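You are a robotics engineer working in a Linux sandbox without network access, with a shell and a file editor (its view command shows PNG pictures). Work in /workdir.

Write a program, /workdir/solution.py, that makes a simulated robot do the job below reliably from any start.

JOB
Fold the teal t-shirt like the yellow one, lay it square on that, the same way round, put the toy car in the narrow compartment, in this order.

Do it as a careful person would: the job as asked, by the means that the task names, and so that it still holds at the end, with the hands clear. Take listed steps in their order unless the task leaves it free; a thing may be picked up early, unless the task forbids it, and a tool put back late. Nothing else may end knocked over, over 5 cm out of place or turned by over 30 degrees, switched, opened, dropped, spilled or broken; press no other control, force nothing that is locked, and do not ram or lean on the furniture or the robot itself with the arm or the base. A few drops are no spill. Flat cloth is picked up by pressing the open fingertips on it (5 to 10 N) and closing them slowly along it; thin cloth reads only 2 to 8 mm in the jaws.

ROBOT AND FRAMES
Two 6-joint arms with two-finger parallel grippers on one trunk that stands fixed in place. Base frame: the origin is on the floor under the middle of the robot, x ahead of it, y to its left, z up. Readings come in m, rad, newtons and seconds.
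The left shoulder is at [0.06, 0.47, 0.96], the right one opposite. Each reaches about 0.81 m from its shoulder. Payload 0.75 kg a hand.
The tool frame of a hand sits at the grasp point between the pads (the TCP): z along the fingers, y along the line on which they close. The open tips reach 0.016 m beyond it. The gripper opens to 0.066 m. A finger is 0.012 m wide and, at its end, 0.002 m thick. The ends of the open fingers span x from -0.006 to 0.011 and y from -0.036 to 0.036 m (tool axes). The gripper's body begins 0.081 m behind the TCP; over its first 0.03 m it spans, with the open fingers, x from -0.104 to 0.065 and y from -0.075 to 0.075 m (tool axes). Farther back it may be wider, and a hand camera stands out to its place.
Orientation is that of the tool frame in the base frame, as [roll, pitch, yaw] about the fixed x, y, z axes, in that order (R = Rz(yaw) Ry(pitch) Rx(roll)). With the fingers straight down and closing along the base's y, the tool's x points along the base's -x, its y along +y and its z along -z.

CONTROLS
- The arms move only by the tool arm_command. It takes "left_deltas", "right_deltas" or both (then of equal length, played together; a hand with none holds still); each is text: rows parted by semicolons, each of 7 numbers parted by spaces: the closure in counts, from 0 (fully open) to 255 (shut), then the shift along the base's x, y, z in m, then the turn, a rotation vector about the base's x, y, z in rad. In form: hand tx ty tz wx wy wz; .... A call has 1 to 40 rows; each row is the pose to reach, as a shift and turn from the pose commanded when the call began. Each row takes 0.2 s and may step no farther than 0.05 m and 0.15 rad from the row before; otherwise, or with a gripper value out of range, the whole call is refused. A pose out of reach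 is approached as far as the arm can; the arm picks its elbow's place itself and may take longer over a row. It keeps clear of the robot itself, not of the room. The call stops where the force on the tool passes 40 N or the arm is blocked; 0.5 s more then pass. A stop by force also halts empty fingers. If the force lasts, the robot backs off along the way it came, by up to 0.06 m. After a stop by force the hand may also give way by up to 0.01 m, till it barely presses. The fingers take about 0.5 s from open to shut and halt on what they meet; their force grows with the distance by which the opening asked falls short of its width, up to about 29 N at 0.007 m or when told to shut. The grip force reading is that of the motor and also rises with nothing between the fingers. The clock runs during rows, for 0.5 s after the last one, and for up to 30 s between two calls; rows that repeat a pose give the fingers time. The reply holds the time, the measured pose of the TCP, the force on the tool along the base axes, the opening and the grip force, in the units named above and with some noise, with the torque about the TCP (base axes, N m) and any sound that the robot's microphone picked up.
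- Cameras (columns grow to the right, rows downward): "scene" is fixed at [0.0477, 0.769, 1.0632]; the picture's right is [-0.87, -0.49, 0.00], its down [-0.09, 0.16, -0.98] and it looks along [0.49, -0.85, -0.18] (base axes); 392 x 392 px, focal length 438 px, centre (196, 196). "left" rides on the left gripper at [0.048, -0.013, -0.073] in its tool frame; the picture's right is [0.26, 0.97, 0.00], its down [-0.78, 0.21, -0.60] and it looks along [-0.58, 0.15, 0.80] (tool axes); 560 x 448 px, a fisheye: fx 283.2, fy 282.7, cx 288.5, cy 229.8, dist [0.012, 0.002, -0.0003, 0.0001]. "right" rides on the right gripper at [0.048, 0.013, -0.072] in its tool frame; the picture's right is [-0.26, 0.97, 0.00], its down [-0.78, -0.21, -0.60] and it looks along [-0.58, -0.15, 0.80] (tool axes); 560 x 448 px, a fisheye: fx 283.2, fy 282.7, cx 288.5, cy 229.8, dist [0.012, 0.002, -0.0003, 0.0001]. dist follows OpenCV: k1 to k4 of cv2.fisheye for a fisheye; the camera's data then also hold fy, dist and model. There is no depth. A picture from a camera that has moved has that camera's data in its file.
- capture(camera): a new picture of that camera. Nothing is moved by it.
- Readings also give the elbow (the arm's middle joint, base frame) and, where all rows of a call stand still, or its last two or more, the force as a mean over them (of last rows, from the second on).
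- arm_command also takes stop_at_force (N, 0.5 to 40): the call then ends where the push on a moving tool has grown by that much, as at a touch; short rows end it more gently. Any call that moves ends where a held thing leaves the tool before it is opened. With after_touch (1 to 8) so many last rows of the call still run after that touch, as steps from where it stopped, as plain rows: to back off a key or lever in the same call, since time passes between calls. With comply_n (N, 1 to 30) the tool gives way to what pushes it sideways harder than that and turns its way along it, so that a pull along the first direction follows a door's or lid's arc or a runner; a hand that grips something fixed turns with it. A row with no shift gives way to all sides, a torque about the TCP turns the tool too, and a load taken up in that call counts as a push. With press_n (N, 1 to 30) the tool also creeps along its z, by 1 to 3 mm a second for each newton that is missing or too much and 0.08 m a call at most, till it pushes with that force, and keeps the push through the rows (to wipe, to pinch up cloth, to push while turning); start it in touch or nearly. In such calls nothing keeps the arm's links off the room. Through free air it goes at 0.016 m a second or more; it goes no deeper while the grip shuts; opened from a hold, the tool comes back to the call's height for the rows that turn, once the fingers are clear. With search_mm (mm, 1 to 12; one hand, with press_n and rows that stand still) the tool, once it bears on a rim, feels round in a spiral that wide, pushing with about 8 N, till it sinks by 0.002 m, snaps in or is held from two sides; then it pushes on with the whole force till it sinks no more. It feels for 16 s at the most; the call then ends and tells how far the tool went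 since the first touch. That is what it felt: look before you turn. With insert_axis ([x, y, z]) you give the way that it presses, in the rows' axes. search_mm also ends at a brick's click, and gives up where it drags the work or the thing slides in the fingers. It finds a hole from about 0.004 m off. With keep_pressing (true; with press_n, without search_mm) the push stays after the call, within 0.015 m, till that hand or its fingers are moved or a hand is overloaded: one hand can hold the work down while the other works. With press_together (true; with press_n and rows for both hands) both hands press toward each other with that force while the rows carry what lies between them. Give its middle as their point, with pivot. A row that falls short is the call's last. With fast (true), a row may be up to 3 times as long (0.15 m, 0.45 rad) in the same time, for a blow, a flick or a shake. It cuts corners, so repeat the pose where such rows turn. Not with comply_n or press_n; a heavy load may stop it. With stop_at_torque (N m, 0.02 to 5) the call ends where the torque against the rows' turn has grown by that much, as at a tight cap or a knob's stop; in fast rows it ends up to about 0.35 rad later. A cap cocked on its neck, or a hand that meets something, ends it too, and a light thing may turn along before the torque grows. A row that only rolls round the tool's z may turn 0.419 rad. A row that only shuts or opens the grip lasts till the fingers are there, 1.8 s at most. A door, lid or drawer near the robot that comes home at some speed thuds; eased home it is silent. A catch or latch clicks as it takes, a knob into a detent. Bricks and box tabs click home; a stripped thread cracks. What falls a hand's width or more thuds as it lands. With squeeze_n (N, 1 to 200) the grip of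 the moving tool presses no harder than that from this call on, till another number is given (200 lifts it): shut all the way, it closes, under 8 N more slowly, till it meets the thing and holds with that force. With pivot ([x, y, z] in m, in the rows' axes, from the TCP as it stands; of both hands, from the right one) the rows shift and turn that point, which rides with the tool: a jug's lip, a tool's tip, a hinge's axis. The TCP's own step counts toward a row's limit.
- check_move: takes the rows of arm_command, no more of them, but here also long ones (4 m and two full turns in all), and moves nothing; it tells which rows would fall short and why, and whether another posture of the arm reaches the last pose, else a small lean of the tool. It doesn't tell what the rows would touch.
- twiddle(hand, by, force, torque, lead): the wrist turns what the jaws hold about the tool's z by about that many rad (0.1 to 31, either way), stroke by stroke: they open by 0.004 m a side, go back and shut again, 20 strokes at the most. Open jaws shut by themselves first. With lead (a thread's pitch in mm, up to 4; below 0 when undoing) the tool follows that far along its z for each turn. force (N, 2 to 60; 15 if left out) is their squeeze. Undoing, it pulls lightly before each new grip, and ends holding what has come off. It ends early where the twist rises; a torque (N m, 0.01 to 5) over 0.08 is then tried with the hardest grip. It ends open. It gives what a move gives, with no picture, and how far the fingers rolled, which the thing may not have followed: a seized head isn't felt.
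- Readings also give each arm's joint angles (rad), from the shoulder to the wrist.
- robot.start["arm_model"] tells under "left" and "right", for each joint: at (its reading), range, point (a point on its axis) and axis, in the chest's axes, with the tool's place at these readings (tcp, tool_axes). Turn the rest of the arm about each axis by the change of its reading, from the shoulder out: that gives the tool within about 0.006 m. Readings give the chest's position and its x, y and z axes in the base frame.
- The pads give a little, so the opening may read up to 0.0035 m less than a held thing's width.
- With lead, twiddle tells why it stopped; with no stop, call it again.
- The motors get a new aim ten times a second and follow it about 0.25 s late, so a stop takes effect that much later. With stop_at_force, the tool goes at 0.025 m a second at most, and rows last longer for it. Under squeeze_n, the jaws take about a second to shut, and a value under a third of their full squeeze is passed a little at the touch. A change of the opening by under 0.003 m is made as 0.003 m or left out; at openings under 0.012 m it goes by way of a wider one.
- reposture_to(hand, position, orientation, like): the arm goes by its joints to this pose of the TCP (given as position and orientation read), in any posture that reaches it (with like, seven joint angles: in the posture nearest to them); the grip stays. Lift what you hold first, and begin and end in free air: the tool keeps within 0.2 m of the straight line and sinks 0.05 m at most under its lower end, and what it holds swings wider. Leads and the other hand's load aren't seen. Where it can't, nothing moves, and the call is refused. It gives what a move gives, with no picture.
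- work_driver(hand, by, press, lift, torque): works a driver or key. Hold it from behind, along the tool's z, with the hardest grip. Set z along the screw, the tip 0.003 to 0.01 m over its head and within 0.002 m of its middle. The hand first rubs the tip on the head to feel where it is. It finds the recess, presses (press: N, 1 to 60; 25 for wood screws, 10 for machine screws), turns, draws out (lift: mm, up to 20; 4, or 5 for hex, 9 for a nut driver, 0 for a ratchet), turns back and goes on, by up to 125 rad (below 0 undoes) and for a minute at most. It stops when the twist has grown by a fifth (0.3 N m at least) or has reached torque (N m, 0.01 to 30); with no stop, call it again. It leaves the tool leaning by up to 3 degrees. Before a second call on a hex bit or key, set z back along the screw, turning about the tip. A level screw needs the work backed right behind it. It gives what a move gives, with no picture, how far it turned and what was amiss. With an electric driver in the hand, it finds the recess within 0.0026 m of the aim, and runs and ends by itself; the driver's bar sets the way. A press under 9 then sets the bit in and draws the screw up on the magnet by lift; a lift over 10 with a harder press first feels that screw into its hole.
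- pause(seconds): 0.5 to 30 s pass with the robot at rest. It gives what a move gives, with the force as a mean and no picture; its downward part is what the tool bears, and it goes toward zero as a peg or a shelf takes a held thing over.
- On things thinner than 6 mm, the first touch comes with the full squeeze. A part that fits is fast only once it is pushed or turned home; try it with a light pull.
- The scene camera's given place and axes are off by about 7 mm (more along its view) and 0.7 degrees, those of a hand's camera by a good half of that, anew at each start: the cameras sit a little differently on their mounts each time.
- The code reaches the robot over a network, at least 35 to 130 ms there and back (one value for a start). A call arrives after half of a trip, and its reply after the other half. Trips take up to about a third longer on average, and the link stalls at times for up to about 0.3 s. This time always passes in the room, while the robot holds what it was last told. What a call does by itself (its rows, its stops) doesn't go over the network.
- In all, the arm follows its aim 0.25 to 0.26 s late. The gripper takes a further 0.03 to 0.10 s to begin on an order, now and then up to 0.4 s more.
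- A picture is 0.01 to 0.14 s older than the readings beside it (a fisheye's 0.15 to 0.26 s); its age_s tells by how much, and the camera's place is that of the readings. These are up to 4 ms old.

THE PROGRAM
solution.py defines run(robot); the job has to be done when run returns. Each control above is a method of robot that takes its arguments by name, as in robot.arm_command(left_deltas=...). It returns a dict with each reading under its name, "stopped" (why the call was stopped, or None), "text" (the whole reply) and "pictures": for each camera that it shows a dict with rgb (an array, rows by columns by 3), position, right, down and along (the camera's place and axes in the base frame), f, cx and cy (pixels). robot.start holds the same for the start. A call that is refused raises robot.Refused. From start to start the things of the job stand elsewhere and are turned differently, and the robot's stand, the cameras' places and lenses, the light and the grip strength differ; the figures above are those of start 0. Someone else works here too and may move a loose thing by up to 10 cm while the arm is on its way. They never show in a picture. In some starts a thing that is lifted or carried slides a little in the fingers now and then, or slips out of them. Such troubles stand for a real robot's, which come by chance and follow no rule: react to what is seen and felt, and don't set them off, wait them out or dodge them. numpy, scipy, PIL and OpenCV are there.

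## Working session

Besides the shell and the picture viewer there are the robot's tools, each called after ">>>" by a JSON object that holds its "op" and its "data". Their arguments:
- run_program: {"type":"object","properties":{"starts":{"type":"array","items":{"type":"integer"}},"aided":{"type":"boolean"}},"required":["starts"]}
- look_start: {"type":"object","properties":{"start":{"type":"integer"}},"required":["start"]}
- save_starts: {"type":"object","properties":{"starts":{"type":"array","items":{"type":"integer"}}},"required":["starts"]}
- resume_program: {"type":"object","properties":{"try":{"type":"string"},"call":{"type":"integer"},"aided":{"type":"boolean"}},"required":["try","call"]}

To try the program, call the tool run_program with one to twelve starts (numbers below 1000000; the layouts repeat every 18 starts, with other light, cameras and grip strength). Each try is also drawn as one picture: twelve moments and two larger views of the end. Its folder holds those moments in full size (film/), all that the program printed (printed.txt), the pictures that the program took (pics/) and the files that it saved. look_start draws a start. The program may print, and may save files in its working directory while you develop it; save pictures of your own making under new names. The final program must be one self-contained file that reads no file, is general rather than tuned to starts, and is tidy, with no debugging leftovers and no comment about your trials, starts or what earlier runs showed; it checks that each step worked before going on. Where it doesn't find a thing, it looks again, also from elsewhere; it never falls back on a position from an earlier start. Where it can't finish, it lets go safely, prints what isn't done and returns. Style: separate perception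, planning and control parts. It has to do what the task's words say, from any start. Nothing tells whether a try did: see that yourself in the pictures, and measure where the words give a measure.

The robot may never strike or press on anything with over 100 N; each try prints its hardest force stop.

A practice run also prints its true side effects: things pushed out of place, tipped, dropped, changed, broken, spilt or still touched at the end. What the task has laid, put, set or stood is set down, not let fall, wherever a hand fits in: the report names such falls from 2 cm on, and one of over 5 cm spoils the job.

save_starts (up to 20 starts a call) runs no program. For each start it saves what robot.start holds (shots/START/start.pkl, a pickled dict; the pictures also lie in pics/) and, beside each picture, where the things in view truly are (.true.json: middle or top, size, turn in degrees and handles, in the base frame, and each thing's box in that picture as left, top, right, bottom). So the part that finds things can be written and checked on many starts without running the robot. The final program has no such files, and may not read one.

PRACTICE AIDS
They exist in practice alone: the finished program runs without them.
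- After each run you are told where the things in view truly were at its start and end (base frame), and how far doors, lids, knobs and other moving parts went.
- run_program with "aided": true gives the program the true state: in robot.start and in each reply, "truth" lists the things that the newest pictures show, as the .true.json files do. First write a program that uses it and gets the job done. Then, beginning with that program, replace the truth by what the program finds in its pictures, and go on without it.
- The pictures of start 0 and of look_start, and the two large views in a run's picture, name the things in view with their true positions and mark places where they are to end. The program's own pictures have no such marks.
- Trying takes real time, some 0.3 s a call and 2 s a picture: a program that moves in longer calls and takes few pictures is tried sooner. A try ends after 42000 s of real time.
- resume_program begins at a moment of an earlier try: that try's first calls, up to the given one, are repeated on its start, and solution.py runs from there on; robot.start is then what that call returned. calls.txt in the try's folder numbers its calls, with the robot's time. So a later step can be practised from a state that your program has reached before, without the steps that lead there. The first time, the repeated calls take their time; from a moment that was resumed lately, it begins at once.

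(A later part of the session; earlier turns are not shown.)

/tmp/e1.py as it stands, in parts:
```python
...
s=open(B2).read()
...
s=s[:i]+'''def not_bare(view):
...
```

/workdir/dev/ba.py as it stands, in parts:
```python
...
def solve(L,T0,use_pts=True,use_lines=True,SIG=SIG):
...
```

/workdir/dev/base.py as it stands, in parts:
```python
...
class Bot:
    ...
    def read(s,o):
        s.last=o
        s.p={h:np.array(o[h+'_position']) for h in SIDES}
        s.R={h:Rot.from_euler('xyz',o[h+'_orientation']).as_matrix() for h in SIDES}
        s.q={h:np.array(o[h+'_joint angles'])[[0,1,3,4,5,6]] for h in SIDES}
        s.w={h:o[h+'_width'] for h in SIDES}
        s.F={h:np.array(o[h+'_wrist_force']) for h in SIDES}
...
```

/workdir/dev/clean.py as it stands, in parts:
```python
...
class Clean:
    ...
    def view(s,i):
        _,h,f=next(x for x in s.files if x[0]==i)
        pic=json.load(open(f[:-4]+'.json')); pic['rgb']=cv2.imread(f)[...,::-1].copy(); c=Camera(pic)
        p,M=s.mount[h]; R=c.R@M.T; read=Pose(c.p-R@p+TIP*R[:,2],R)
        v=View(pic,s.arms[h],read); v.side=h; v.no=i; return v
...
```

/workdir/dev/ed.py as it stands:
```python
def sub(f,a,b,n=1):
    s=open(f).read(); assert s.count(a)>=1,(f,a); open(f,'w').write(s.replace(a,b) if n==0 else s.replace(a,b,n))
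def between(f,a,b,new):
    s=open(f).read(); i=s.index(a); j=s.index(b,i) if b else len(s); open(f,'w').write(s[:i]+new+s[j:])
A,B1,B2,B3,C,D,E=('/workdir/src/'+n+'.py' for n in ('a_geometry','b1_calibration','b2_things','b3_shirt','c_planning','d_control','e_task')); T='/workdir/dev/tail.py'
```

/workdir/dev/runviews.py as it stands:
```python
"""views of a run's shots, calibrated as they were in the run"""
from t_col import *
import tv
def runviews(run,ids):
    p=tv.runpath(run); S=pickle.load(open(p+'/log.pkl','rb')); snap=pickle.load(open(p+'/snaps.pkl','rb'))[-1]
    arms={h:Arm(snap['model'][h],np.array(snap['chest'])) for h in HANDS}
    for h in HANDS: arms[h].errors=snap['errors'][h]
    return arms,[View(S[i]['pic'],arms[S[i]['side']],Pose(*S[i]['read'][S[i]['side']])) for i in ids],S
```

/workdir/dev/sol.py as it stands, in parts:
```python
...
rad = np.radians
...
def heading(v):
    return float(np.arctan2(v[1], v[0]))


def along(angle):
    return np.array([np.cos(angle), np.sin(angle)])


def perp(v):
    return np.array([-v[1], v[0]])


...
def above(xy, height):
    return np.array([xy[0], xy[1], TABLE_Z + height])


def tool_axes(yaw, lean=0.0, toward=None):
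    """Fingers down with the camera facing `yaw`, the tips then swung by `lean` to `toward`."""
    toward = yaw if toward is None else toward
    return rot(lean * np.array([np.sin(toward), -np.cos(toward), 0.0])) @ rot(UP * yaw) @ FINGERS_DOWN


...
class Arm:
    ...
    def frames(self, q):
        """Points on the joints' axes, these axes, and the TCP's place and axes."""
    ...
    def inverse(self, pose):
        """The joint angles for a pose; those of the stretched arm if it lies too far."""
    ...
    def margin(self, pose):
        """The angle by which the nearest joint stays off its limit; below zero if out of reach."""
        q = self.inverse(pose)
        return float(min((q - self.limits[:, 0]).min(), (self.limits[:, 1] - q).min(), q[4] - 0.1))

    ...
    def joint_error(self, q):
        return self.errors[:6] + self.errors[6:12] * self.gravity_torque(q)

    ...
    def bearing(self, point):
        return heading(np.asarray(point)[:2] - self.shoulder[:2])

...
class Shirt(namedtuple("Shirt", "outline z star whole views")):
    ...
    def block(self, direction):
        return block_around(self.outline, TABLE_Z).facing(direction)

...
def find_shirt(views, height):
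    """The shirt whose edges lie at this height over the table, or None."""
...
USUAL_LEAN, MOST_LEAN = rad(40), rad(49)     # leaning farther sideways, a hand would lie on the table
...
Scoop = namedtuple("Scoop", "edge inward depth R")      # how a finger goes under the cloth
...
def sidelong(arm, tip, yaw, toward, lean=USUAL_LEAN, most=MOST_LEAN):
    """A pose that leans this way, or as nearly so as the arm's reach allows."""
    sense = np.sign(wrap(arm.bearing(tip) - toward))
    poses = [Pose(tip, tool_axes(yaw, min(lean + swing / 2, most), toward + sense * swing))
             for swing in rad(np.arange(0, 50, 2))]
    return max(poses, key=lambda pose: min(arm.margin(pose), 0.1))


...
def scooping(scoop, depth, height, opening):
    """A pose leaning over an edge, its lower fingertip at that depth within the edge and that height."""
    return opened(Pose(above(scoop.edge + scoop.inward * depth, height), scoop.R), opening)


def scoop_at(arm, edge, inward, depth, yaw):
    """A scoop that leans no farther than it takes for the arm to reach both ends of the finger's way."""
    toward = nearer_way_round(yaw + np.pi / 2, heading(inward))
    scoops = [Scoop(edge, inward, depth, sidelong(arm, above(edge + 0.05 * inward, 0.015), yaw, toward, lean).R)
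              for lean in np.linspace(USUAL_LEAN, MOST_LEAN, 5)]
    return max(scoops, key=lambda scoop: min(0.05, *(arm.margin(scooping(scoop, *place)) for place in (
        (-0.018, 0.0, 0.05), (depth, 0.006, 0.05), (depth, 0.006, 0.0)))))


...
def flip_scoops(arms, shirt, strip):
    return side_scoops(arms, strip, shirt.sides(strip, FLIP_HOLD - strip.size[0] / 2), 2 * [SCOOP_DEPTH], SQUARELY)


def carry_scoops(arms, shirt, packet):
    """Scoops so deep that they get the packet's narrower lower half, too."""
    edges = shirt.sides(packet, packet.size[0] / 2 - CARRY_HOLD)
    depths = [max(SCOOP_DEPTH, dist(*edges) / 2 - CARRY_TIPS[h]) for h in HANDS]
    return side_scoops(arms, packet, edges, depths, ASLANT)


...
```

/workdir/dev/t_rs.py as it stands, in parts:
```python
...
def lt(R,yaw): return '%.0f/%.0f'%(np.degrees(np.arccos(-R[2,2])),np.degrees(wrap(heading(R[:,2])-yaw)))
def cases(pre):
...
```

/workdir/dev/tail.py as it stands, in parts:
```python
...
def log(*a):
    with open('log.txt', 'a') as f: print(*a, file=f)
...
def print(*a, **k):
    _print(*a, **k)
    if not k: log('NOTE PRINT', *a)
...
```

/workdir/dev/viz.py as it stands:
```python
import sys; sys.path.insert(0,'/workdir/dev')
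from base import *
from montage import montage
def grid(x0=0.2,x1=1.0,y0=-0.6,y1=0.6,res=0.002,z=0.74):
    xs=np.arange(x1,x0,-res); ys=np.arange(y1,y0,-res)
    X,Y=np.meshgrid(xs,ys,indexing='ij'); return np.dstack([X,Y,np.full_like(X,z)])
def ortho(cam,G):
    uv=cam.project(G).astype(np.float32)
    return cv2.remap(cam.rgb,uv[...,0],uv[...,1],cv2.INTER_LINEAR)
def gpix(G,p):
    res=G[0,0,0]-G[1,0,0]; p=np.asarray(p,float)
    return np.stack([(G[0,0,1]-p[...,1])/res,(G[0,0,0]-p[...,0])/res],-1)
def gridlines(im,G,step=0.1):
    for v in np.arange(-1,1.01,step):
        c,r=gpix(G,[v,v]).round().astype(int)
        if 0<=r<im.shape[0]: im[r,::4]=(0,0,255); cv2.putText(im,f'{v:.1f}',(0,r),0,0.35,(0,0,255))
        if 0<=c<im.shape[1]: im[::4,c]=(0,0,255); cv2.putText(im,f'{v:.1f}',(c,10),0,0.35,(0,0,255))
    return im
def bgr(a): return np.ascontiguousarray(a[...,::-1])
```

View /workdir/dev/t.png

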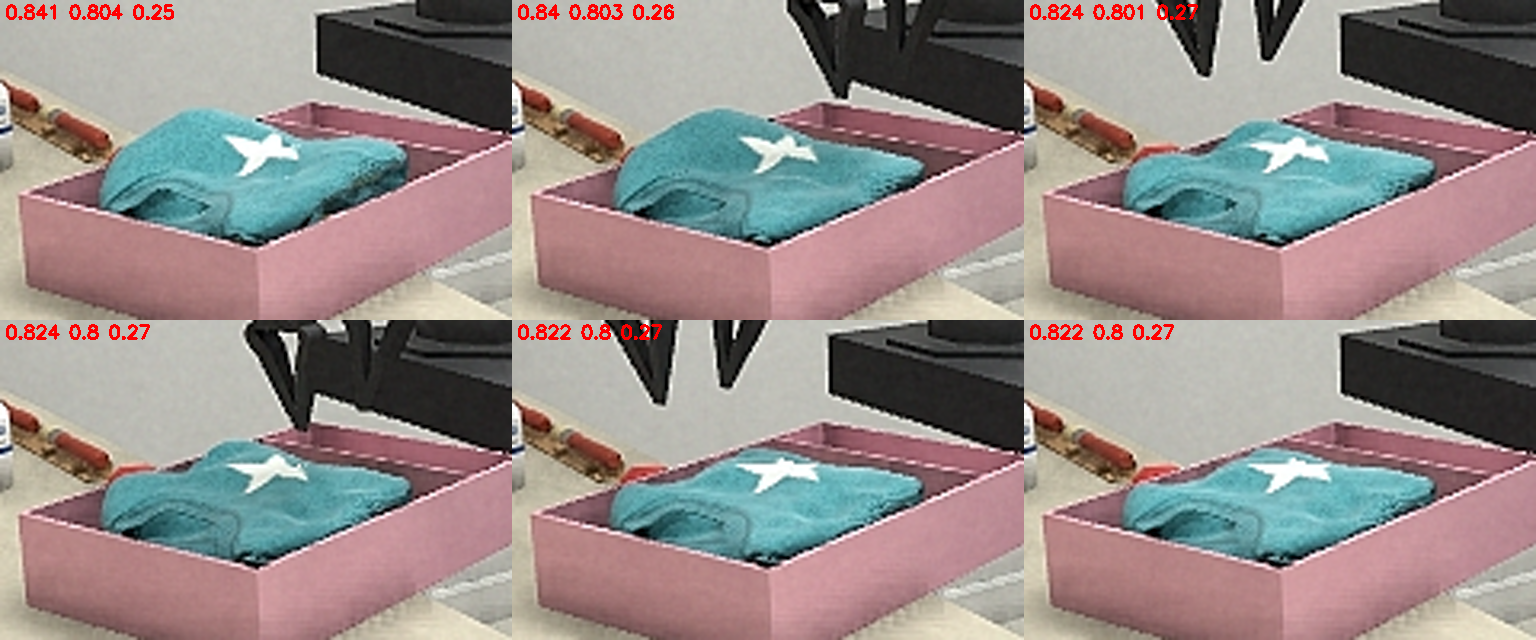

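```bash
cd /workdir/dev; python3 t_rs.py 072_,062_ | cut -c1-70; grep -n "scoop " ../runs/072_start137/log.txt | cut -c1-170 | head -8; sed -n 118,150p ../runs/073_start209/calls.txt | tr '\n' ';'; cat > t_x.py <<'E'
from clean import *
c=Clean('073_start209'); arm=c.arms['right']; print(arm.limits, arm.errors[:12])
for ids in ((118,122),(136,140)):
    sh=find_shirt([c.view(i) for i in ids],0.008); sb=sh.block(0.0); fs=flip_scoops(c.arms,sh,sb); s=fs['right']
    print(sb, s.edge, np.degrees(np.arccos(-s.R[2,2])), np.degrees(heading(s.R[:,2])))
    for x in ((-0.02,0.14,0.045),(-0.018,0.03,0.045),(-0.014,0.0,0.045),(s.depth,0.004,0.045),(s.depth,0.008,0)):
        P=scooping(s,*x); q=arm.inverse(P); print(x,P.tip,q,q-arm.joint_error(q),round(arm.margin(P),2))
E
python3 t_x.py
```

```text
072 126 0.333 flip 41/88 0.52 0.28 0.16 0.19 40/-90 | carry [0.501 0.0
072 129 0.235 flip 40/90 0.36 0.10 0.19 0.13 40/-90 | carry [0.498 0.0
072 133 0.282 flip 40/90 0.50 0.26 0.24 0.27 40/-90 | carry [0.494 0.0
072 135 0.275 flip 40/90 0.48 0.23 0.22 0.25 40/-90 | carry [0.491 0.0
072 136 0.335 flip 44/82 0.41 0.17 0.16 0.19 40/-90 | carry [0.504 0.0
072 137 0.383 flip 49/72 0.22 -0.04 0.11 0.03 40/-90 | carry [0.504 0.
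072 138 0.231 flip 40/90 0.39 0.14 0.22 0.17 40/-90 | carry [0.5   0.0
072 139 0.332 flip 41/88 0.53 0.28 0.16 0.20 40/-90 | carry [0.504 0.0
072 140 0.227 flip 40/90 0.37 0.10 0.20 0.14 40/-90 | carry [0.479 0.0
072 144 0.333 flip 40/90 0.53 0.28 0.16 0.20 40/-90 | carry [0.495 0.0
072 145 0.333 flip 42/86 0.48 0.25 0.16 0.20 40/-90 | carry [0.51  0.0
072 146 0.284 flip 40/90 0.50 0.27 0.26 0.28 40/-90 | carry [0.506 0.0
062 123 0.236 flip 40/90 0.41 0.17 0.24 0.19 40/-90 | carry [0.493 0.0
062 124 0.234 flip 40/90 0.39 0.13 0.22 0.16 40/-90 | carry [0.499 0.0
062 125 0.280 flip 40/90 0.51 0.28 0.25 0.28 40/-90 | carry [0.521 0.0
062 126 0.333 flip 42/86 0.48 0.24 0.17 0.20 40/-90 | carry [0.502 0.0
062 127 0.334 flip 44/82 0.42 0.19 0.17 0.20 40/-90 | carry [0.498 0.0
062 128 0.284 flip 40/90 0.46 0.20 0.22 0.24 40/-90 | carry [0.502 0.0
062 129 0.235 flip 40/90 0.42 0.17 0.26 0.21 40/-90 | carry [0.496 0.0
062 130 0.335 flip 43/84 0.48 0.26 0.17 0.20 40/-90 | carry [0.497 0.0
062 131 0.237 flip 40/90 0.41 0.17 0.24 0.20 40/-90 | carry [0.505 0.0
062 132 0.231 flip 40/90 0.39 0.12 0.23 0.16 40/-90 | carry [0.516 0.0
062 133 0.281 flip 40/90 0.54 0.30 0.19 0.22 40/-90 | carry [0.508 0.0
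062 134 0.336 flip 42/86 0.51 0.28 0.16 0.20 40/-90 | carry [0.499 0.0
129:  #101 t=186.0 (1449s) scoop left tip=[0.4595 0.2487 0.7828] e=[-1.6  0.1 -1.7] eR=[ 0.1 -0.1 -0.3] w=0.0451 m=0.28 F=[4.2, -0.4, 4.7]
130:  #101 t=186.0 (1449s) scoop right tip=[0.422  0.103  0.7813] e=[-2.1 -1.  -4.8] eR=[-0.4  0.5 -0. ] w=0.0451 m=0.00 F=[-10.0, -14.1, 5.4]
135:  #104 t=191.2 (1515s) _logged_scoop left tip=[0.455  0.2261 0.7466] e=[-0.8 -0.5 -1. ] eR=[0.1 0.2 0.1] w=0.0035 m=0.48 F=[6.9, -3.3, -0.3]
136:  #104 t=191.2 (1515s) _logged_scoop right tip=[0.4332 0.1247 0.7443] e=[ 1.2 -2.6 -2.9] eR=[-0.1  0.2 -0.5] w=0.0049 m=0.03 F=[11.2, 19.5, -3.2]
206:  #158 t=286.2 (1846s) scoop left tip=[0.5142 0.2049 0.7869] e=[-3.3 -0.5 -2.4] eR=[ 0.3 -0.   0.1] w=0.0598 m=0.54 F=[3.6, 0.6, 4.0]
207:  #158 t=286.2 (1846s) scoop right tip=[0.5125 0.0395 0.7846] e=[-1.9 -0.3 -6.4] eR=[-0.6  0.2 -0. ] w=0.0595 m=0.21 F=[-10.9, -10.4, 5.6]
212:  #161 t=292.4 (1962s) _logged_scoop left tip=[0.5103 0.1728 0.7491] e=[-1.7 -7.2  2. ] eR=[-0.5  0.3  0.2] w=0.008 m=0.43 F=[9.6, -9.2, -0.5]
213:  #161 t=292.4 (1962s) _logged_scoop right tip=[0.5053 0.0869 0.7463] e=[-1.1  1.7  1.1] eR=[ 0.3  0.1 -0.1] w=0.0073 m=0.06 F=[17.0, 24.4, -2.1]
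118 219.8 s arm_command;119 221.4 s arm_command;120 223.5 s arm_command;121 232.2 s arm_command;122 233.9 s arm_command;123 236.4 s arm_command;124 242.6 s arm_command;125 248.9 s arm_command;126 250.0 s pause;127 250.1 s capture;128 252.4 s arm_command;129 253.5 s pause;130 253.6 s capture;131 256.0 s arm_command;132 258.8 s arm_command;133 259.9 s pause;134 260.1 s capture;135 262.4 s arm_command;136 263.5 s pause;137 263.6 s capture;138 266.0 s arm_command;139 267.2 s pause;140 267.3 s capture;141 270.5 s arm_command;142 271.6 s pause;143 271.7 s capture;144 273.2 s arm_command;145 274.4 s arm_command;146 276.0 s arm_command;147 277.5 s arm_command;148 278.3 s arm_command;149 279.5 s arm_command;150 280.9 s arm_command;[[-3.0543  3.0543]
 [-1.8151  1.2217]
 [ 0.296   3.1067]
 [-3.0543  3.0543]
 [-1.8326  2.1991]
 [-3.0543  3.0543]] [-0.0164 -0.0152  0.0184  0.0632 -0.0294  0.0397 -0.      0.0006  0.0013  0.0119  0.0083  0.    ]
Block(centre=array([0.5514, 0.149 ]), yaw=np.float64(-0.2579230236744845), size=array([0.3764, 0.1629]), top=0.74) [0.4168 0.1099] 49.0 57.22209930419923
(-0.02, 0.14, 0.045) [0.4135 0.1061 0.8961] [ 1.0276  0.6882  1.2805 -0.0696  0.3186  1.3417] [ 1.0439  0.6984  1.2567 -0.133   0.343   1.302 ] 0.22
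(-0.018, 0.03, 0.045) [0.414  0.1081 0.7861] [ 1.0287  0.892   1.299  -0.2326  0.0982  1.5078] [ 1.045   0.902   1.2757 -0.296   0.1228  1.4681] -0.0
(-0.014, 0.0, 0.045) [0.415  0.1119 0.7561] [ 1.0308  0.9696  1.257  -0.3839  0.0647  1.6609] [ 1.0472  0.9796  1.2338 -0.4473  0.0896  1.6212] -0.04
(0.022, 0.004, 0.045) [0.4242 0.1467 0.7601] [ 1.0489  1.0779  1.0081 -0.1877  0.2044  1.4735] [ 1.0653  1.0876  0.9845 -0.2512  0.229   1.4338] 0.1
(0.022, 0.008, 0) [0.4224 0.1312 0.748 ] [ 1.0374  1.0529  1.1093 -0.2307  0.1279  1.5109] [ 1.0537  1.0627  1.0859 -0.2941  0.1525  1.4712] 0.03
Block(centre=array([0.5519, 0.1491]), yaw=np.float64(-0.253090584718481), size=array([0.3796, 0.163 ]), top=0.74) [0.4164 0.1115] 49.0 57.49897766113283
(-0.02, 0.14, 0.045) [0.413  0.1077 0.8961] [ 1.0283  0.6919  1.2736 -0.0592  0.3215  1.329 ] [ 1.0447  0.7021  1.2498 -0.1226  0.346   1.2893] 0.22
(-0.018, 0.03, 0.045) [0.4135 0.1096 0.7861] [ 1.0294  0.8952  1.2922 -0.1948  0.101   1.4675] [ 1.0458  0.9053  1.2689 -0.2582  0.1256  1.4278] 0.0
(-0.014, 0.0, 0.045) [0.4145 0.1135 0.7561] [ 1.0316  0.9728  1.25   -0.3208  0.0672  1.5952] [ 1.048   0.9828  1.2268 -0.3842  0.0919  1.5555] -0.03
(0.022, 0.004, 0.045) [0.4236 0.1483 0.7601] [ 1.0499  1.0821  0.9994 -0.17    0.2084  1.4534] [ 1.0663  1.0917  0.9758 -0.2335  0.2329  1.4137] 0.11
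(0.022, 0.008, 0) [0.4219 0.1328 0.748 ] [ 1.0383  1.0566  1.1013 -0.2014  0.1313  1.4792] [ 1.0546  1.0664  1.0779 -0.2649  0.1559  1.4395] 0.03
```

```bash
cd /workdir/dev; sed -n 88,126p ../runs/073_start209/calls.txt | tr '\n' ';'; echo; sed -n 108,145p ../runs/072_start137/log.txt | cut -c1-190; for r in ../runs/072_* ../runs/061_start119; do echo $r $(grep calibrate $r/log.txt | cut -c15-) $(awk '/STEP fold_across/{n++} n==2 && /find_shirt n=2/{print; exit}' $r/log.txt | cut -d' ' -f5-12); done
```

```text
88 166.7 s arm_command;89 167.8 s pause;90 167.9 s capture;91 172.9 s arm_command;92 174.1 s arm_command;93 180.2 s arm_command;94 181.7 s arm_command;95 184.9 s arm_command;96 186.1 s pause;97 186.2 s capture;98 188.5 s arm_command;99 189.7 s pause;100 189.8 s capture;101 193.8 s arm_command;102 195.8 s arm_command;103 197.5 s arm_command;104 198.5 s arm_command;105 200.1 s arm_command;106 201.9 s reposture_to;107 204.2 s reposture_to;108 205.1 s reposture_to;109 205.9 s reposture_to;110 207.5 s arm_command;111 209.4 s arm_command;112 210.5 s pause;113 210.6 s capture;114 212.7 s arm_command;115 213.8 s pause;116 214.0 s capture;117 218.0 s arm_command;118 219.8 s arm_command;119 221.4 s arm_command;120 223.5 s arm_command;121 232.2 s arm_command;122 233.9 s arm_command;123 236.4 s arm_command;124 242.6 s arm_command;125 248.9 s arm_command;126 250.0 s pause;
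  #83 t=151.1 (1302s) move left tip=[0.4426 0.2198 0.8578] e=[-0.8  0.6 -5.3] eR=[0.6 0.4 0. ] w=0.0245 m=0.65 F=[-1.4, -0.1, -7.6]
  #83 t=151.1 (1302s) move right tip=[ 0.5048 -0.0437  0.853 ] e=[-2.8  1.  -5. ] eR=[-0.2  0.5 -0. ] w=0.0245 m=0.19 F=[-3.3, -2.9, -6.7]
NOTE STEP fold_across after call 83 t=151.1 real=1302
  #84 t=153.7 (1304s) make_room_for right tip=[ 0.3026 -0.247   0.9971] e=[ 2.6  3.  -2.9] eR=[-0.   0.4 -0.4] w=0.0661 m=0.37 F=[8.3, 9.4, 1.7]
  #85 t=156.8 (1306s) views_of left tip=[0.4255 0.1516 1.1377] e=[-0.1 -1.5 -2.7] eR=[0.1 0.3 0. ] w=0.0661 m=0.28 F=[-16.8, 13.9, -15.1]
  shot 23 left [[0.521, -0.057, 0.752], [0.467, -0.057, 0.751], [0.544, 0.211, 0.751], [0.439, 0.195, 0.768]] [0.494, 0.301, 0.742] 0.783
NOTE find_shirt n=1 shot=23 c=[0.472 0.129] yaw=-2 size=[0.154 0.376] star=None whole=True
  #88 t=159.9 (1308s) views_of left tip=[0.4365 0.1794 1.1315] e=[ 2.5 -0.7 -4.4] eR=[0.6 0.3 0.2] w=0.0661 m=0.28 F=[19.8, -14.1, 13.3]
  shot 24 left [[0.521, -0.057, 0.752], [0.467, -0.057, 0.751], [0.544, 0.211, 0.751], [0.439, 0.195, 0.768]] [0.494, 0.301, 0.742] 0.783
NOTE find_shirt n=2 shot=24 c=[0.472 0.129] yaw=-2 size=[0.154 0.374] star=None whole=True
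  #91 t=165.9 (1313s) drag left tip=[0.4654 0.0197 0.7829] e=[-3.  -1.1 -3.3] eR=[ 0.4  0.3 -0.4] w=0.0661 m=0.22 F=[4.4, -3.7, 4.7]
  #92 t=167.2 (1326s) move left tip=[0.4663 0.017  0.7454] e=[-2.1 -3.8  3.9] eR=[-0.4 -0.  -0.3] w=0.0661 m=0.15 F=[6.2, -4.4, 10.3]
  #93 t=173.5 (1425s) move left tip=[0.6593 0.1144 0.7492] e=[ 0.4 -4.9  5.9] eR=[-0.5 -0.7 -0.7] w=0.0658 m=0.11 F=[12.1, -9.6, -3.9]
  #94 t=174.9 (1440s) move left tip=[0.6588 0.1216 0.8414] e=[-0.2  2.3 -8.1] eR=[0.3 0.5 0.1] w=0.0661 m=0.20 F=[3.4, -2.1, -6.6]
NOTE STEP fold_across after call 94 t=174.9 real=1440
  #95 t=177.9 (1442s) views_of left tip=[0.4273 0.1605 1.1378] e=[ 1.9 -1.  -4.8] eR=[ 0.2  0.4 -0.1] w=0.0661 m=0.36 F=[-2.1, 0.8, -8.8]
  shot 25 left [[0.74, 0.142, 0.757], [0.732, 0.098, 0.751], [0.491, 0.224, 0.749], [0.484, 0.118, 0.768]] [0.393, 0.196, 0.742] 0.783
NOTE find_shirt n=1 shot=25 c=[0.556 0.145] yaw=-13 size=[0.369 0.157] star=None whole=True
  #98 t=181.0 (1445s) views_of left tip=[0.4492 0.1788 1.1337] e=[ 1.5  0.4 -2.3] eR=[0.4 0.1 0. ] w=0.0661 m=0.20 F=[-14.9, 9.4, -12.7]
  shot 26 left [[0.74, 0.142, 0.757], [0.732, 0.098, 0.751], [0.491, 0.224, 0.749], [0.484, 0.118, 0.768]] [0.393, 0.196, 0.742] 0.783
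NOTE find_shirt n=2 shot=26 c=[0.556 0.145] yaw=-13 size=[0.369 0.157] star=None whole=True
  #101 t=186.0 (1449s) scoop left tip=[0.4595 0.2487 0.7828] e=[-1.6  0.1 -1.7] eR=[ 0.1 -0.1 -0.3] w=0.0451 m=0.28 F=[4.2, -0.4, 4.7]
  #101 t=186.0 (1449s) scoop right tip=[0.422  0.103  0.7813] e=[-2.1 -1.  -4.8] eR=[-0.4  0.5 -0. ] w=0.0451 m=0.00 F=[-10.0, -14.1, 5.4]
  #102 t=187.8 (1454s) move left tip=[0.4608 0.2452 0.7549] e=[0.6 0.4 2.4] eR=[ 0.2 -0.3  0.1] w=0.0448 m=0.49 F=[-13.0, 7.1, 12.6]
  #102 t=187.8 (1454s) move right tip=[0.4249 0.1086 0.7561] e=[-0.2  0.7  2. ] eR=[ 0.1 -0.1 -0.1] w=0.0448 m=-0.03 F=[-10.2, -16.5, 12.6]
  #103 t=189.3 (1472s) move left tip=[0.4518 0.2102 0.7563] e=[-0.   0.4 -0.2] eR=[ 0.3 -0.1  0.2] w=0.0451 m=0.50 F=[-4.4, 1.7, -3.0]
  #103 t=189.3 (1472s) move right tip=[0.433  0.1411 0.7559] e=[-0.5 -1.8 -1.8] eR=[-0.2  0.1 -0.1] w=0.0451 m=-0.03 F=[-11.6, -23.4, 8.8]
  #104 t=191.2 (1515s) _logged_scoop left tip=[0.455  0.2261 0.7466] e=[-0.8 -0.5 -1. ] eR=[0.1 0.2 0.1] w=0.0035 m=0.48 F=[6.9, -3.3, -0.3]
  #104 t=191.2 (1515s) _logged_scoop right tip=[0.4332 0.1247 0.7443] e=[ 1.2 -2.6 -2.9] eR=[-0.1  0.2 -0.5] w=0.0049 m=0.03 F=[11.2, 19.5, -3.2]
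NOTE SCOOP {'left': (0.0035, [0.455, 0.226, 0.747]), 'right': (0.0049, [0.433, 0.125, 0.744])}
  #105 t=200.2 (1727s) move left tip=[0.5311 0.1802 0.7663] e=[-2.4 -0.7 -3.7] eR=[-0.1  0.1 -0.4] w=0.0032 m=0.40 F=[3.6, -0.5, 3.9]
  #105 t=200.2 (1727s) move right tip=[0.5307 0.0668 0.7709] e=[-2.9  1.6  0.9] eR=[-0.3 -0.3  0.5] w=0.0049 m=0.11 F=[0.6, 1.7, 5.0]
  #106 t=201.8 (1757s) fold_across left tip=[0.5212 0.1702 0.7738] e=[-3.2  1.6 -6.5] eR=[ 0.3  0.7 -0.2] w=0.0399 m=0.41 F=[17.4, -4.5, -7.2]
  #106 t=201.8 (1757s) fold_across right tip=[0.5198 0.0746 0.7685] e=[ -3.6  -2.1 -10. ] eR=[-0.9  0.5  0.3] w=0.0399 m=0.12 F=[13.2, 10.2, -8.4]
  #107 t=204.2 (1780s) move left tip=[0.524  0.2104 0.8997] e=[-0.4  3.2 -6.5] eR=[0.7 0.6 0.4] w=0.0399 m=0.47 F=[-1.6, -0.3, -8.6]
  #107 t=204.2 (1780s) move right tip=[0.5095 0.03   0.8894] e=[ 1.5 -4.2 -8.5] eR=[-0.6  0.3 -0.3] w=0.0399 m=0.19 F=[-1.8, -1.0, -7.3]
NOTE STEP lay_on_pile after call 107 t=204.2 real=1780
  #108 t=210.4 (1784s) make_room_for right tip=[ 0.2998 -0.2494  0.9967] e=[-0.2  0.6 -3.4] eR=[-0.4  0.3 -0.1] w=0.0658 m=0.31 F=[10.7, 7.7, 2.2]
../runs/072_start126 [0.3333 1.012 0.4697] c=[0.546 0.136] yaw=-11 size=[0.379 0.165] star=None whole=True
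../runs/072_start129 [0.2349 0.8987 0.4687] c=[0.445 0.125] yaw=-14 size=[0.373 0.153] star=None whole=True
../runs/072_start133 [0.2815 0.9436 0.4174] c=[0.498 0.136] yaw=-9 size=[0.383 0.153] star=None whole=True
../runs/072_start135 [0.2755 0.9365 0.4199] c=[0.492 0.144] yaw=-12 size=[0.375 0.149] star=None whole=True
../runs/072_start136 [0.3349 1.0021 0.5704] c=[0.547 0.141] yaw=-11 size=[0.383 0.166] star=None whole=True
../runs/072_start137 [0.3826 1.041 0.4236] c=[0.556 0.145] yaw=-13 size=[0.369 0.157] star=None whole=True
../runs/072_start138 [0.2313 0.9024 0.47 ] c=[0.442 0.137] yaw=-10 size=[0.385 0.155] star=None whole=False
../runs/072_start139 [0.3315 1.0078 0.4716] c=[0.545 0.137] yaw=-11 size=[0.39 0.156] star=None whole=True
../runs/072_start140 [0.2273 0.8862 0.4701] c=[0.44 0.139] yaw=-14 size=[0.382 0.159] star=None whole=True
../runs/072_start144 [0.3327 1.0012 0.4696] c=[0.543 0.134] yaw=-10 size=[0.379 0.158] star=None whole=True
../runs/072_start145 [0.3333 0.9821 0.467 ] c=[0.547 0.139] yaw=-12 size=[0.38 0.154] star=None whole=True
../runs/072_start146 [0.284 0.9507 0.5206] c=[0.5 0.133] yaw=-9 size=[0.372 0.16 ]
../runs/061_start119 [0.3801 1.0329 0.4215] c=[0.556 0.144] yaw=-12 size=[0.362 0.161] star=None whole=True
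```

```bash
cd /workdir/dev; cat > t_len.py <<'E'
import glob,re,sys,numpy as np
R=[]
for d in sum((sorted(glob.glob('/workdir/runs/'+p+'*')) for p in sys.argv[1].split(',')),[]):
    try: L=open(d+'/log.txt').read().splitlines()
    except: continue
    near=[float(l.split('[')[1].split()[0]) for l in L if l.startswith('NOTE calibrate')]
    if not near: continue
    step=None; strip=a=b=None
    for l in L:
        if l.startswith('NOTE STEP'): step=l.split()[2]
        m=re.search(r'size=\[(\S+)\s+(\S+?)\s*\]',l)
        if 'find_shirt' in l and step=='fold_across' and m and a is None: strip=float(m[1]),float(m[2])
        if 'packet_fault' in l and m:
            s=re.search(r'star=\[\s*(\S+)',l); v=(float(m[1]),float(m[2]),float(s[1])+float(m[1])/2)
            if step=='lay_on_pile' and a is None: a=v
            if step=='check_pile': b=v
        if 'anew' in l and a: break
    if a: R.append((near[0],d[-12:],strip,a,b))
for r in sorted(R): print('%.3f'%r[0],r[1],r[2],np.round(r[3],3),r[4] and np.round(r[4],3))
for lo in (0.21,0.26,0.31,0.36):
    X=[r for r in R if lo<r[0]<lo+0.05 and r[4]]
    if X: print(lo,len(X),np.mean([r[3] for r in X],0).round(4),np.std([r[3] for r in X],0).round(4),np.mean([r[4] for r in X],0).round(4),np.std([r[4] for r in X],0).round(4))
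E
python3 t_len.py 061_,062_,071_,072_
```

```text
0.227 072_start140 (0.382, 0.159) [0.187 0.181 0.068] [0.179 0.175 0.06 ]
0.231 062_start132 (0.373, 0.169) [0.2   0.187 0.079] [0.199 0.185 0.076]
0.231 072_start138 (0.386, 0.154) [0.193 0.18  0.08 ] [0.188 0.18  0.073]
0.232 061_start120 (0.384, 0.154) [0.194 0.188 0.08 ] [0.196 0.186 0.083]
0.234 062_start124 (0.38, 0.159) [0.197 0.174 0.078] [0.185 0.176 0.072]
0.234 071_start142 (0.383, 0.154) [0.202 0.175 0.079] [0.192 0.177 0.073]
0.234 061_start122 (0.39, 0.156) [0.188 0.177 0.072] [0.177 0.185 0.064]
0.235 072_start129 (0.373, 0.153) [0.192 0.18  0.087] [0.185 0.179 0.08 ]
0.235 062_start129 (0.376, 0.162) [0.192 0.174 0.084] [0.194 0.173 0.082]
0.235 061_start113 (0.373, 0.158) [0.2   0.196 0.087] [0.195 0.189 0.084]
0.236 061_start114 (0.38, 0.157) [0.193 0.184 0.088] [0.189 0.185 0.074]
0.236 061_start111 (0.367, 0.156) [0.189 0.182 0.082] [0.18  0.187 0.077]
0.236 062_start123 (0.378, 0.145) [0.19  0.179 0.082] [0.187 0.176 0.074]
0.237 062_start131 (0.378, 0.15) [0.187 0.176 0.078] [0.187 0.185 0.074]
0.238 071_start141 (0.381, 0.148) [0.185 0.184 0.076] [0.185 0.179 0.07 ]
0.275 071_start135 (0.371, 0.161) [0.2   0.187 0.088] None
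0.276 072_start135 (0.375, 0.149) [0.19  0.172 0.076] [0.196 0.163 0.078]
0.280 062_start125 (0.37, 0.162) [0.201 0.198 0.089] [0.198 0.193 0.088]
0.281 062_start133 (0.377, 0.146) [0.184 0.171 0.067] [0.199 0.183 0.082]
0.281 072_start133 (0.383, 0.153) [0.185 0.187 0.07 ] [0.181 0.176 0.066]
0.282 061_start115 (0.379, 0.15) [0.194 0.159 0.077] [0.183 0.163 0.074]
0.284 062_start128 (0.38, 0.165) [0.2   0.179 0.079] [0.193 0.182 0.076]
0.284 072_start146 (0.372, 0.16) [0.192 0.19  0.081] [0.182 0.19  0.076]
0.284 071_start146 (0.382, 0.162) [0.195 0.192 0.078] [0.18  0.206 0.075]
0.287 061_start117 (0.377, 0.165) [0.206 0.194 0.087] [0.195 0.193 0.087]
0.287 071_start143 (0.37, 0.16) [0.193 0.192 0.082] [0.187 0.199 0.078]
0.331 071_start139 (0.38, 0.165) [0.204 0.2   0.083] [0.199 0.195 0.078]
0.332 072_start139 (0.39, 0.156) [0.195 0.185 0.076] [0.186 0.176 0.074]
0.332 061_start121 (0.391, 0.162) [0.194 0.188 0.068] [0.183 0.184 0.062]
0.333 072_start144 (0.379, 0.158) [0.188 0.184 0.07 ] [0.18  0.178 0.067]
0.333 062_start126 (0.376, 0.15) [0.194 0.183 0.074] [0.187 0.189 0.078]
0.333 071_start145 (0.381, 0.162) [0.19  0.187 0.073] [0.183 0.182 0.07 ]
0.333 072_start126 (0.379, 0.165) [0.196 0.194 0.079] [0.191 0.188 0.08 ]
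0.333 072_start145 (0.38, 0.154) [0.201 0.189 0.08 ] [0.192 0.187 0.077]
0.334 062_start127 (0.367, 0.151) [0.197 0.191 0.084] [0.188 0.186 0.079]
0.334 071_start144 (0.381, 0.166) [0.199 0.194 0.082] None
0.334 061_start118 (0.374, 0.156) [0.207 0.184 0.078] [0.192 0.189 0.074]
0.335 062_start130 (0.377, 0.162) [0.19  0.19  0.071] [0.184 0.196 0.065]
0.335 071_start136 (0.377, 0.167) [0.189 0.186 0.072] [0.185 0.183 0.068]
0.335 072_start136 (0.383, 0.166) [0.199 0.188 0.076] [0.201 0.183 0.079]
0.336 061_start116 (0.37, 0.154) [0.198 0.188 0.082] [0.184 0.184 0.077]
0.336 062_start134 (0.377, 0.166) [0.19  0.2   0.076] [0.185 0.197 0.072]
0.338 061_start112 (0.386, 0.156) [0.199 0.185 0.076] [0.19  0.185 0.08 ]
0.380 061_start119 (0.362, 0.161) [0.189 0.176 0.078] [0.191 0.175 0.08 ]
0.381 071_start137 (0.365, 0.173) [0.194 0.192 0.077] None
0.383 072_start137 (0.369, 0.157) [0.184 0.173 0.069] [0.176 0.179 0.065]
0.21 15 [0.1926 0.1811 0.0799] [0.005  0.0058 0.0053] [0.1879 0.1811 0.0743] [0.0062 0.0049 0.0064]
0.26 10 [0.194  0.1834 0.0786] [0.0066 0.012  0.0063] [0.1894 0.1848 0.0777] [0.0072 0.0136 0.0062]
0.31 16 [0.1957 0.1889 0.076 ] [0.0054 0.005  0.0046] [0.1881 0.1864 0.0737] [0.0056 0.0058 0.0055]
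0.36 2 [0.1865 0.1745 0.0733] [0.0025 0.0015 0.0042] [0.1835 0.177  0.0723] [0.0075 0.002  0.0072]
```

```bash
cd /workdir/dev; cat t_lies2.py; python3 - <<'E'
from ed import *
sub(C,'''    scoops = [Scoop(edge, inward, depth, sidelong(arm, above(edge + 0.05 * inward, 0.015), yaw, toward, lean).R)
              for lean in np.linspace(USUAL_LEAN, MOST_LEAN, 5)]''','''    scoops = [Scoop(edge, inward, depth, sidelong(arm, above(edge + beyond * inward, 0.015), yaw, toward, lean).R)
              for beyond in (0.05, 0.03) for lean in np.linspace(USUAL_LEAN, MOST_LEAN, 5)]''')
E
cat > t_x.py <<'E'
from clean import *
c=Clean('073_start209'); arm=c.arms['right']
TAU=np.array([0.5,1.0,1.0,0.15,0.15,0.1])
def reading(a,b):
    q=arm.inverse(b); dq=q-arm.inverse(a); pts,ax,p,R=arm.frames(q); J=np.r_[np.cross(ax,p-pts).T,ax.T]
    return np.linalg.solve(J.T,-TAU*np.sign(dq))[:3]
sh=find_shirt([c.view(i) for i in (118,122)],0.008); sb=sh.block(0.0); s=flip_scoops(c.arms,sh,sb)['right']
def show(s):
    P=[scooping(s,x,0.0,0.045) for x in np.linspace(-0.014,s.depth,5)]
    print(round(np.degrees(np.arccos(-s.R[2,2]))),round(np.degrees(heading(s.R[:,2])-sb.yaw)),[round(arm.margin(scooping(s,*x)),2) for x in ((-0.018,0.0,0.05),(s.depth,0.006,0.05),(s.depth,0.006,0))],[round(np.linalg.norm(reading(a,b))) for a,b in zip(P,P[1:])],arm.inverse(P[-1]))
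show(s)
for lean in (40,43,46,49):
    for sw in (0,6,12,18): show(s._replace(R=tool_axes(sb.yaw,rad(lean),sb.yaw+rad(90-sw))))
E
python3 t_x.py
```

```text
"""python3 t_lies2.py cols N name [from to]: gallery of condensed looks"""
from h import *
import tv
from viz import grid,gpix
def load(name):
    out=[]
    for f in sorted(glob.glob(f'/workdir/dev/lies/{name}*.pkl')):
        snap,L=pickle.load(open(f,'rb')); out+=[dict(x,snap=snap,name=os.path.basename(f)[:-6]) for x in L]
    return out
def views_of(x):
    snap=x['snap']; arms={h:Arm(snap['model'][h],np.array(snap['chest'])) for h in HANDS}
    for h in HANDS: arms[h].errors=snap['errors'][h]
    return arms,[View(s['pic'],arms[s['side']],Pose(*s['read'][s['side']])) for s in x['shots']]
if __name__=='__main__':
    N=int(sys.argv[2]); L=load(sys.argv[3]); a,b=(int(v) for v in sys.argv[4:6]) if len(sys.argv)>5 else (0,99); ims=[];lab=[]
    G=grid(0.24,0.76,-0.09,0.43,0.52/N,0.745)
    for i,x in ([(int(k),L[int(k)]) for k in sys.argv[4].split(',')] if len(sys.argv)==5 else list(enumerate(L))[a:b]):
        im=tv.topview(x['shots'][0],G)[:N,:N].copy()
        for h,(w,p) in x['shut'][:1]: cv2.circle(im,tuple(int(v) for v in gpix(G,p)),7,(0,255,255),2)
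        held=''
        r=[p for h,(w,p) in x['shut'] if h=='right']
        if r and x['hang']: dd=np.linalg.norm(np.array(x['hang'][-1])-r[-1],axis=1); held=f'R{dd.argmin()}({dd.min()*100:.0f})'
        ims.append(im); lab.append(f"{i} {held}")
        if len(sys.argv)!=5: print(i,x['name'],x['shut'][:1],x['ends'][-1:],held,[m[18:60] for m in x['msg']], x['hang'] and np.round(np.array(x['hang'][-1])[:,2],2))
    montage(ims,int(sys.argv[1]),'/workdir/dev/t.png',1,lab)
42 86 [0.22, 0.07, 0.12] [14, 15, 16, 19] [0.9839 1.1569 0.7922 0.3628 0.5042 0.9856]
40 90 [0.2, 0.03, 0.09] [15, 16, 19, 22] [0.9702 1.2007 0.6863 0.3806 0.6204 0.9894]
40 84 [0.21, 0.05, 0.11] [14, 15, 17, 20] [0.995  1.1752 0.7392 0.2607 0.5557 1.079 ]
40 78 [0.22, 0.06, 0.12] [14, 15, 16, 19] [1.0207 1.1632 0.7646 0.1072 0.5198 1.2048]
40 72 [0.22, 0.06, 0.12] [13, 14, 16, 19] [ 1.0466  1.1634  0.7657 -0.0625  0.5158  1.3477]
43 90 [0.22, 0.07, 0.11] [14, 15, 17, 19] [0.9649 1.1631 0.7874 0.4847 0.5226 0.8834]
43 84 [0.22, 0.09, 0.13] [14, 15, 16, 18] [0.9916 1.1401 0.8355 0.3432 0.4504 0.9953]
43 78 [0.16, 0.1, 0.14] [13, 14, 15, 17] [1.0194 1.1292 0.859  0.1447 0.4085 1.1669]
43 72 [0.15, 0.1, 0.14] [12, 13, 14, 16] [ 1.0474  1.1295  0.8598 -0.0846  0.4036  1.3701]
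46 90 [0.23, 0.09, 0.13] [14, 15, 16, 17] [0.9596 1.1362 0.8691 0.6236 0.4404 0.7432]
46 84 [0.15, 0.12, 0.14] [14, 14, 15, 16] [0.9883 1.1145 0.9148 0.4658 0.3569 0.8719]
46 78 [0.07, 0.13, 0.13] [13, 14, 14, 15] [1.018  1.1043 0.9373 0.2058 0.305  1.1055]
46 72 [0.05, 0.13, 0.12] [12, 13, 14, 15] [ 1.0482  1.1047  0.938  -0.1212  0.2987  1.4069]
49 90 [0.21, 0.12, 0.13] [14, 14, 15, 16] [0.9543 1.1171 0.9373 0.8098 0.3744 0.5558]
49 84 [0.1, 0.14, 0.13] [14, 15, 15, 16] [0.9849 1.0961 0.982  0.6587 0.2765 0.6782]
49 78 [0.0, 0.12, 0.05] [15, 15, 15, 15] [1.0167 1.0863 1.0039 0.3214 0.2084 0.9895]
49 72 [-0.04, 0.12, 0.03] [14, 13, 14, 14] [ 1.0489  1.0869  1.0045 -0.1926  0.1992  1.4785]
```

```bash
cd /workdir/dev; cat > t_x.py <<'E'
from t_rs import *
X=[];Y=[]
for run,arms,J,sh,strip in cases('072_'):
    L=[l for l in open(f'/workdir/runs/{run}/log.txt') if ' right tip' in l]
    ks=[i for i,l in enumerate(L) if ' scoop right' in l][-2:]
    arm=arms['right']
    for k,s,o in zip(ks,(flip_scoops(arms,strip,strip.block(0.0))['right'],carry_scoops(arms,sh,sh.block(0.0))['right']),(0.045,0.06)):
        F=[np.array(eval(L[k+j].split('F=')[1])) for j in range(4)]
        P=scooping(s,s.depth,0.002,o); q=arm.inverse(P); u=along(arm.bearing(P.tip))
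        print(run[-3:],lt(s.R,0),'q2 %.2f q4 %.2f'%(q[2],q[4]),'radial',[round(f[:2]@u) for f in F],'tang',[round(f[:2]@perp(u)) for f in F],'z',[round(f[2]) for f in F],'norm',[round(np.linalg.norm(f)) for f in F])
E
SRC=/workdir/dev/src073 python3 t_x.py
```

```text
126 41/77 q2 0.96 q4 0.51 radial [-14, -22, -19, 13] tang [1, 1, 1, -2] z [5, 14, 7, -1] norm [15, 26, 20, 13]
126 42/59 q2 0.71 q4 0.53 radial [-3, -17, -30, 7] tang [-2, 2, -1, 2] z [5, 13, 10, 1] norm [6, 21, 31, 7]
129 40/76 q2 1.30 q4 0.29 radial [-3, -17, -7, 11] tang [1, -1, -1, 1] z [6, 18, 7, 0] norm [7, 25, 10, 11]
129 44/60 q2 0.73 q4 0.47 radial [-15, -18, -24, 20] tang [2, 2, -1, 0] z [6, 14, 8, 0] norm [17, 23, 25, 20]
133 40/81 q2 1.13 q4 0.44 radial [-11, -14, -19, 6] tang [1, 2, 2, 1] z [7, 13, 6, -1] norm [13, 19, 20, 6]
133 42/59 q2 0.72 q4 0.52 radial [-5, -20, -33, 16] tang [0, 2, 1, 1] z [5, 14, 11, 0] norm [7, 25, 35, 16]
135 40/78 q2 1.08 q4 0.43 radial [-5, -20, -23, 16] tang [0, 0, 0, -1] z [5, 14, 7, -1] norm [7, 25, 24, 16]
135 42/56 q2 0.71 q4 0.52 radial [-2, -19, -31, 26] tang [-1, 1, 0, 1] z [5, 10, 8, -1] norm [5, 22, 32, 26]
136 44/71 q2 0.99 q4 0.38 radial [-15, -19, -29, 22] tang [2, 1, 2, -2] z [8, 13, 12, -4] norm [17, 23, 32, 22]
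136 44/60 q2 0.71 q4 0.48 radial [-19, -21, -32, 25] tang [2, 1, 1, 0] z [6, 14, 9, -4] norm [20, 25, 33, 25]
137 49/59 q2 1.00 q4 0.20 radial [-17, -19, -26, 22] tang [1, 0, -2, 1] z [5, 13, 9, -3] norm [18, 23, 28, 23]
137 44/57 q2 0.72 q4 0.46 radial [-15, -20, -30, 30] tang [2, 1, -1, 2] z [6, 12, 8, -2] norm [16, 23, 31, 30]
138 40/80 q2 1.29 q4 0.32 radial [-1, -18, -16, 17] tang [0, 1, 1, -2] z [4, 18, 6, -1] norm [4, 25, 17, 17]
138 42/62 q2 0.70 q4 0.54 radial [1, -19, -28, 25] tang [-1, 3, 1, -1] z [5, 12, 9, -1] norm [5, 23, 30, 25]
139 41/77 q2 0.97 q4 0.50 radial [-7, -21, -27, 22] tang [0, 1, 2, -2] z [6, 16, 12, -1] norm [9, 26, 30, 22]
139 42/61 q2 0.73 q4 0.53 radial [-3, -22, -30, 26] tang [0, 4, 0, 0] z [4, 15, 9, 0] norm [6, 27, 31, 26]
140 40/76 q2 1.26 q4 0.30 radial [-5, -11, -16, 16] tang [1, 1, 2, 1] z [5, 9, 6, -3] norm [7, 15, 18, 16]
140 40/56 q2 0.74 q4 0.54 radial [-5, -18, -27, 21] tang [1, 2, -1, 1] z [4, 10, 6, 0] norm [7, 20, 28, 21]
144 40/80 q2 0.97 q4 0.55 radial [-9, -28, -24, 10] tang [1, 0, 0, 1] z [5, 22, 10, 0] norm [10, 36, 26, 10]
144 42/59 q2 0.73 q4 0.51 radial [-12, -23, -28, 25] tang [2, 2, -1, 1] z [5, 18, 9, 0] norm [14, 29, 29, 25]
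145 42/74 q2 0.98 q4 0.45 radial [-15, -16, -22, 19] tang [1, 2, 1, -1] z [6, 10, 7, -2] norm [16, 19, 23, 19]
145 47/66 q2 0.76 q4 0.46 radial [-14, -18, -28, 22] tang [2, 2, 0, -1] z [6, 12, 11, -3] norm [15, 22, 30, 22]
146 40/81 q2 1.16 q4 0.44 radial [-5, -17, -16, 16] tang [0, 1, 1, -2] z [5, 14, 6, 0] norm [7, 22, 17, 17]
146 44/63 q2 0.72 q4 0.50 radial [-12, -18, -23, 23] tang [2, 2, 1, 1] z [5, 14, 7, -1] norm [13, 22, 25, 23]
```

```bash
cd /workdir/dev; python3 - <<'E'
from ed import *
sub(C,"for beyond in (0.05, 0.03) for","for beyond in (0.05, 0.04) for")
E
cat > t_x.py <<'E'
from clean import *
import t_rs
c=Clean('073_start209'); arm=c.arms['right']
sh=find_shirt([c.view(i) for i in (118,122)],0.008)
def show(n,s,sb): print(n,round(np.degrees(np.arccos(-s.R[2,2]))),round(np.degrees(heading(s.R[:,2])-sb.yaw)),[round(arm.margin(scooping(s,*x)),2) for x in ((-0.018,0.0,0.05),(s.depth,0.006,0.05),(s.depth,0.006,0))],arm.inverse(scooping(s,s.depth,0,0.045)))
for n,st in [('209',sh)]+[(r[0],r[4]) for r in t_rs.cases('072_start137,061_start119')]:
    sb=st.block(0.0); s=flip_scoops(c.arms,st,sb)['right']; show(n,s,sb)
    for beyond in (0.035,0.03,0.025):
      for lean in (40,44.5,49): show(f'   {beyond} {lean}',s._replace(R=sidelong(arm,above(s.edge+beyond*s.inward,0.015),sb.yaw,sb.yaw+np.pi/2,rad(lean)).R),sb)
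E
python3 t_x.py
```

```text
209 46 78 [0.07, 0.13, 0.13] [1.018  1.1043 0.9373 0.2058 0.305  1.1055]
   0.035 40 44 82 [0.17, 0.1, 0.14] [0.9999 1.1258 0.8738 0.3134 0.3992 1.0157]
   0.035 44.5 46 86 [0.17, 0.11, 0.14] [0.9779 1.1168 0.9143 0.5564 0.3683 0.7904]
   0.035 49 49 90 [0.21, 0.12, 0.13] [0.9543 1.1171 0.9373 0.8098 0.3744 0.5558]
   0.03 40 42 86 [0.22, 0.07, 0.12] [0.9839 1.1569 0.7922 0.3628 0.5042 0.9856]
   0.03 44.5 44 90 [0.22, 0.08, 0.12] [0.9622 1.1485 0.8302 0.549  0.4796 0.8183]
   0.03 49 49 90 [0.21, 0.12, 0.13] [0.9543 1.1171 0.9373 0.8098 0.3744 0.5558]
   0.025 40 41 88 [0.21, 0.05, 0.11] [0.9768 1.1769 0.743  0.3746 0.5607 0.9842]
   0.025 44.5 44 90 [0.22, 0.08, 0.12] [0.9622 1.1485 0.8302 0.549  0.4796 0.8183]
   0.025 49 49 90 [0.21, 0.12, 0.13] [0.9543 1.1171 0.9373 0.8098 0.3744 0.5558]
072_start137 47 76 [0.05, 0.13, 0.11] [1.0038 1.1043 0.9471 0.2342 0.2791 1.0413]
   0.035 40 45 80 [0.15, 0.11, 0.14] [0.9853 1.1246 0.8854 0.3452 0.3742 0.9483]
   0.035 44.5 47 84 [0.16, 0.12, 0.14] [0.9628 1.117  0.9234 0.6078 0.349  0.7036]
   0.035 49 49 88 [0.22, 0.11, 0.13] [0.9407 1.1237 0.9234 0.7981 0.3805 0.5327]
   0.03 40 43 84 [0.22, 0.07, 0.12] [0.9689 1.1543 0.806  0.3927 0.4798 0.9203]
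   0.03 44.5 46 88 [0.22, 0.08, 0.12] [0.9468 1.1476 0.8409 0.5899 0.4605 0.7422]
   0.03 49 49 90 [0.22, 0.1, 0.12] [0.9309 1.1335 0.9027 0.8242 0.4169 0.5173]
   0.025 40 42 86 [0.21, 0.05, 0.11] [0.9616 1.1734 0.7582 0.4032 0.5363 0.9203]
   0.025 44.5 44 90 [0.21, 0.06, 0.1] [0.9397 1.1669 0.7919 0.5768 0.5187 0.7667]
   0.025 49 49 90 [0.22, 0.1, 0.12] [0.9309 1.1335 0.9027 0.8242 0.4169 0.5173]
061_start119 47 76 [0.08, 0.12, 0.13] [0.9843 1.1072 0.941  0.3595 0.296  0.885 ]
   0.035 40 45 80 [0.18, 0.1, 0.13] [0.9665 1.1303 0.8733 0.4259 0.398  0.8372]
   0.035 44.5 47 84 [0.21, 0.11, 0.13] [0.9437 1.1254 0.9057 0.6686 0.3847 0.6131]
   0.035 49 49 84 [0.19, 0.12, 0.13] [0.9414 1.1166 0.9387 0.7701 0.3516 0.5111]
   0.03 40 44 82 [0.22, 0.08, 0.12] [0.9584 1.1455 0.8328 0.4404 0.4521 0.8327]
   0.03 44.5 46 86 [0.22, 0.09, 0.12] [0.9359 1.1411 0.8634 0.6497 0.4408 0.6427]
   0.03 49 49 88 [0.22, 0.1, 0.12] [0.9216 1.135  0.8994 0.8288 0.4234 0.4734]
   0.025 40 42 86 [0.2, 0.04, 0.1] [0.944  1.1846 0.735  0.4486 0.5671 0.8461]
   0.025 44.5 46 88 [0.21, 0.07, 0.11] [0.9286 1.1595 0.8159 0.63   0.4985 0.6737]
   0.025 49 49 90 [0.21, 0.09, 0.11] [0.9121 1.1465 0.8752 0.8455 0.4615 0.4681]
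```

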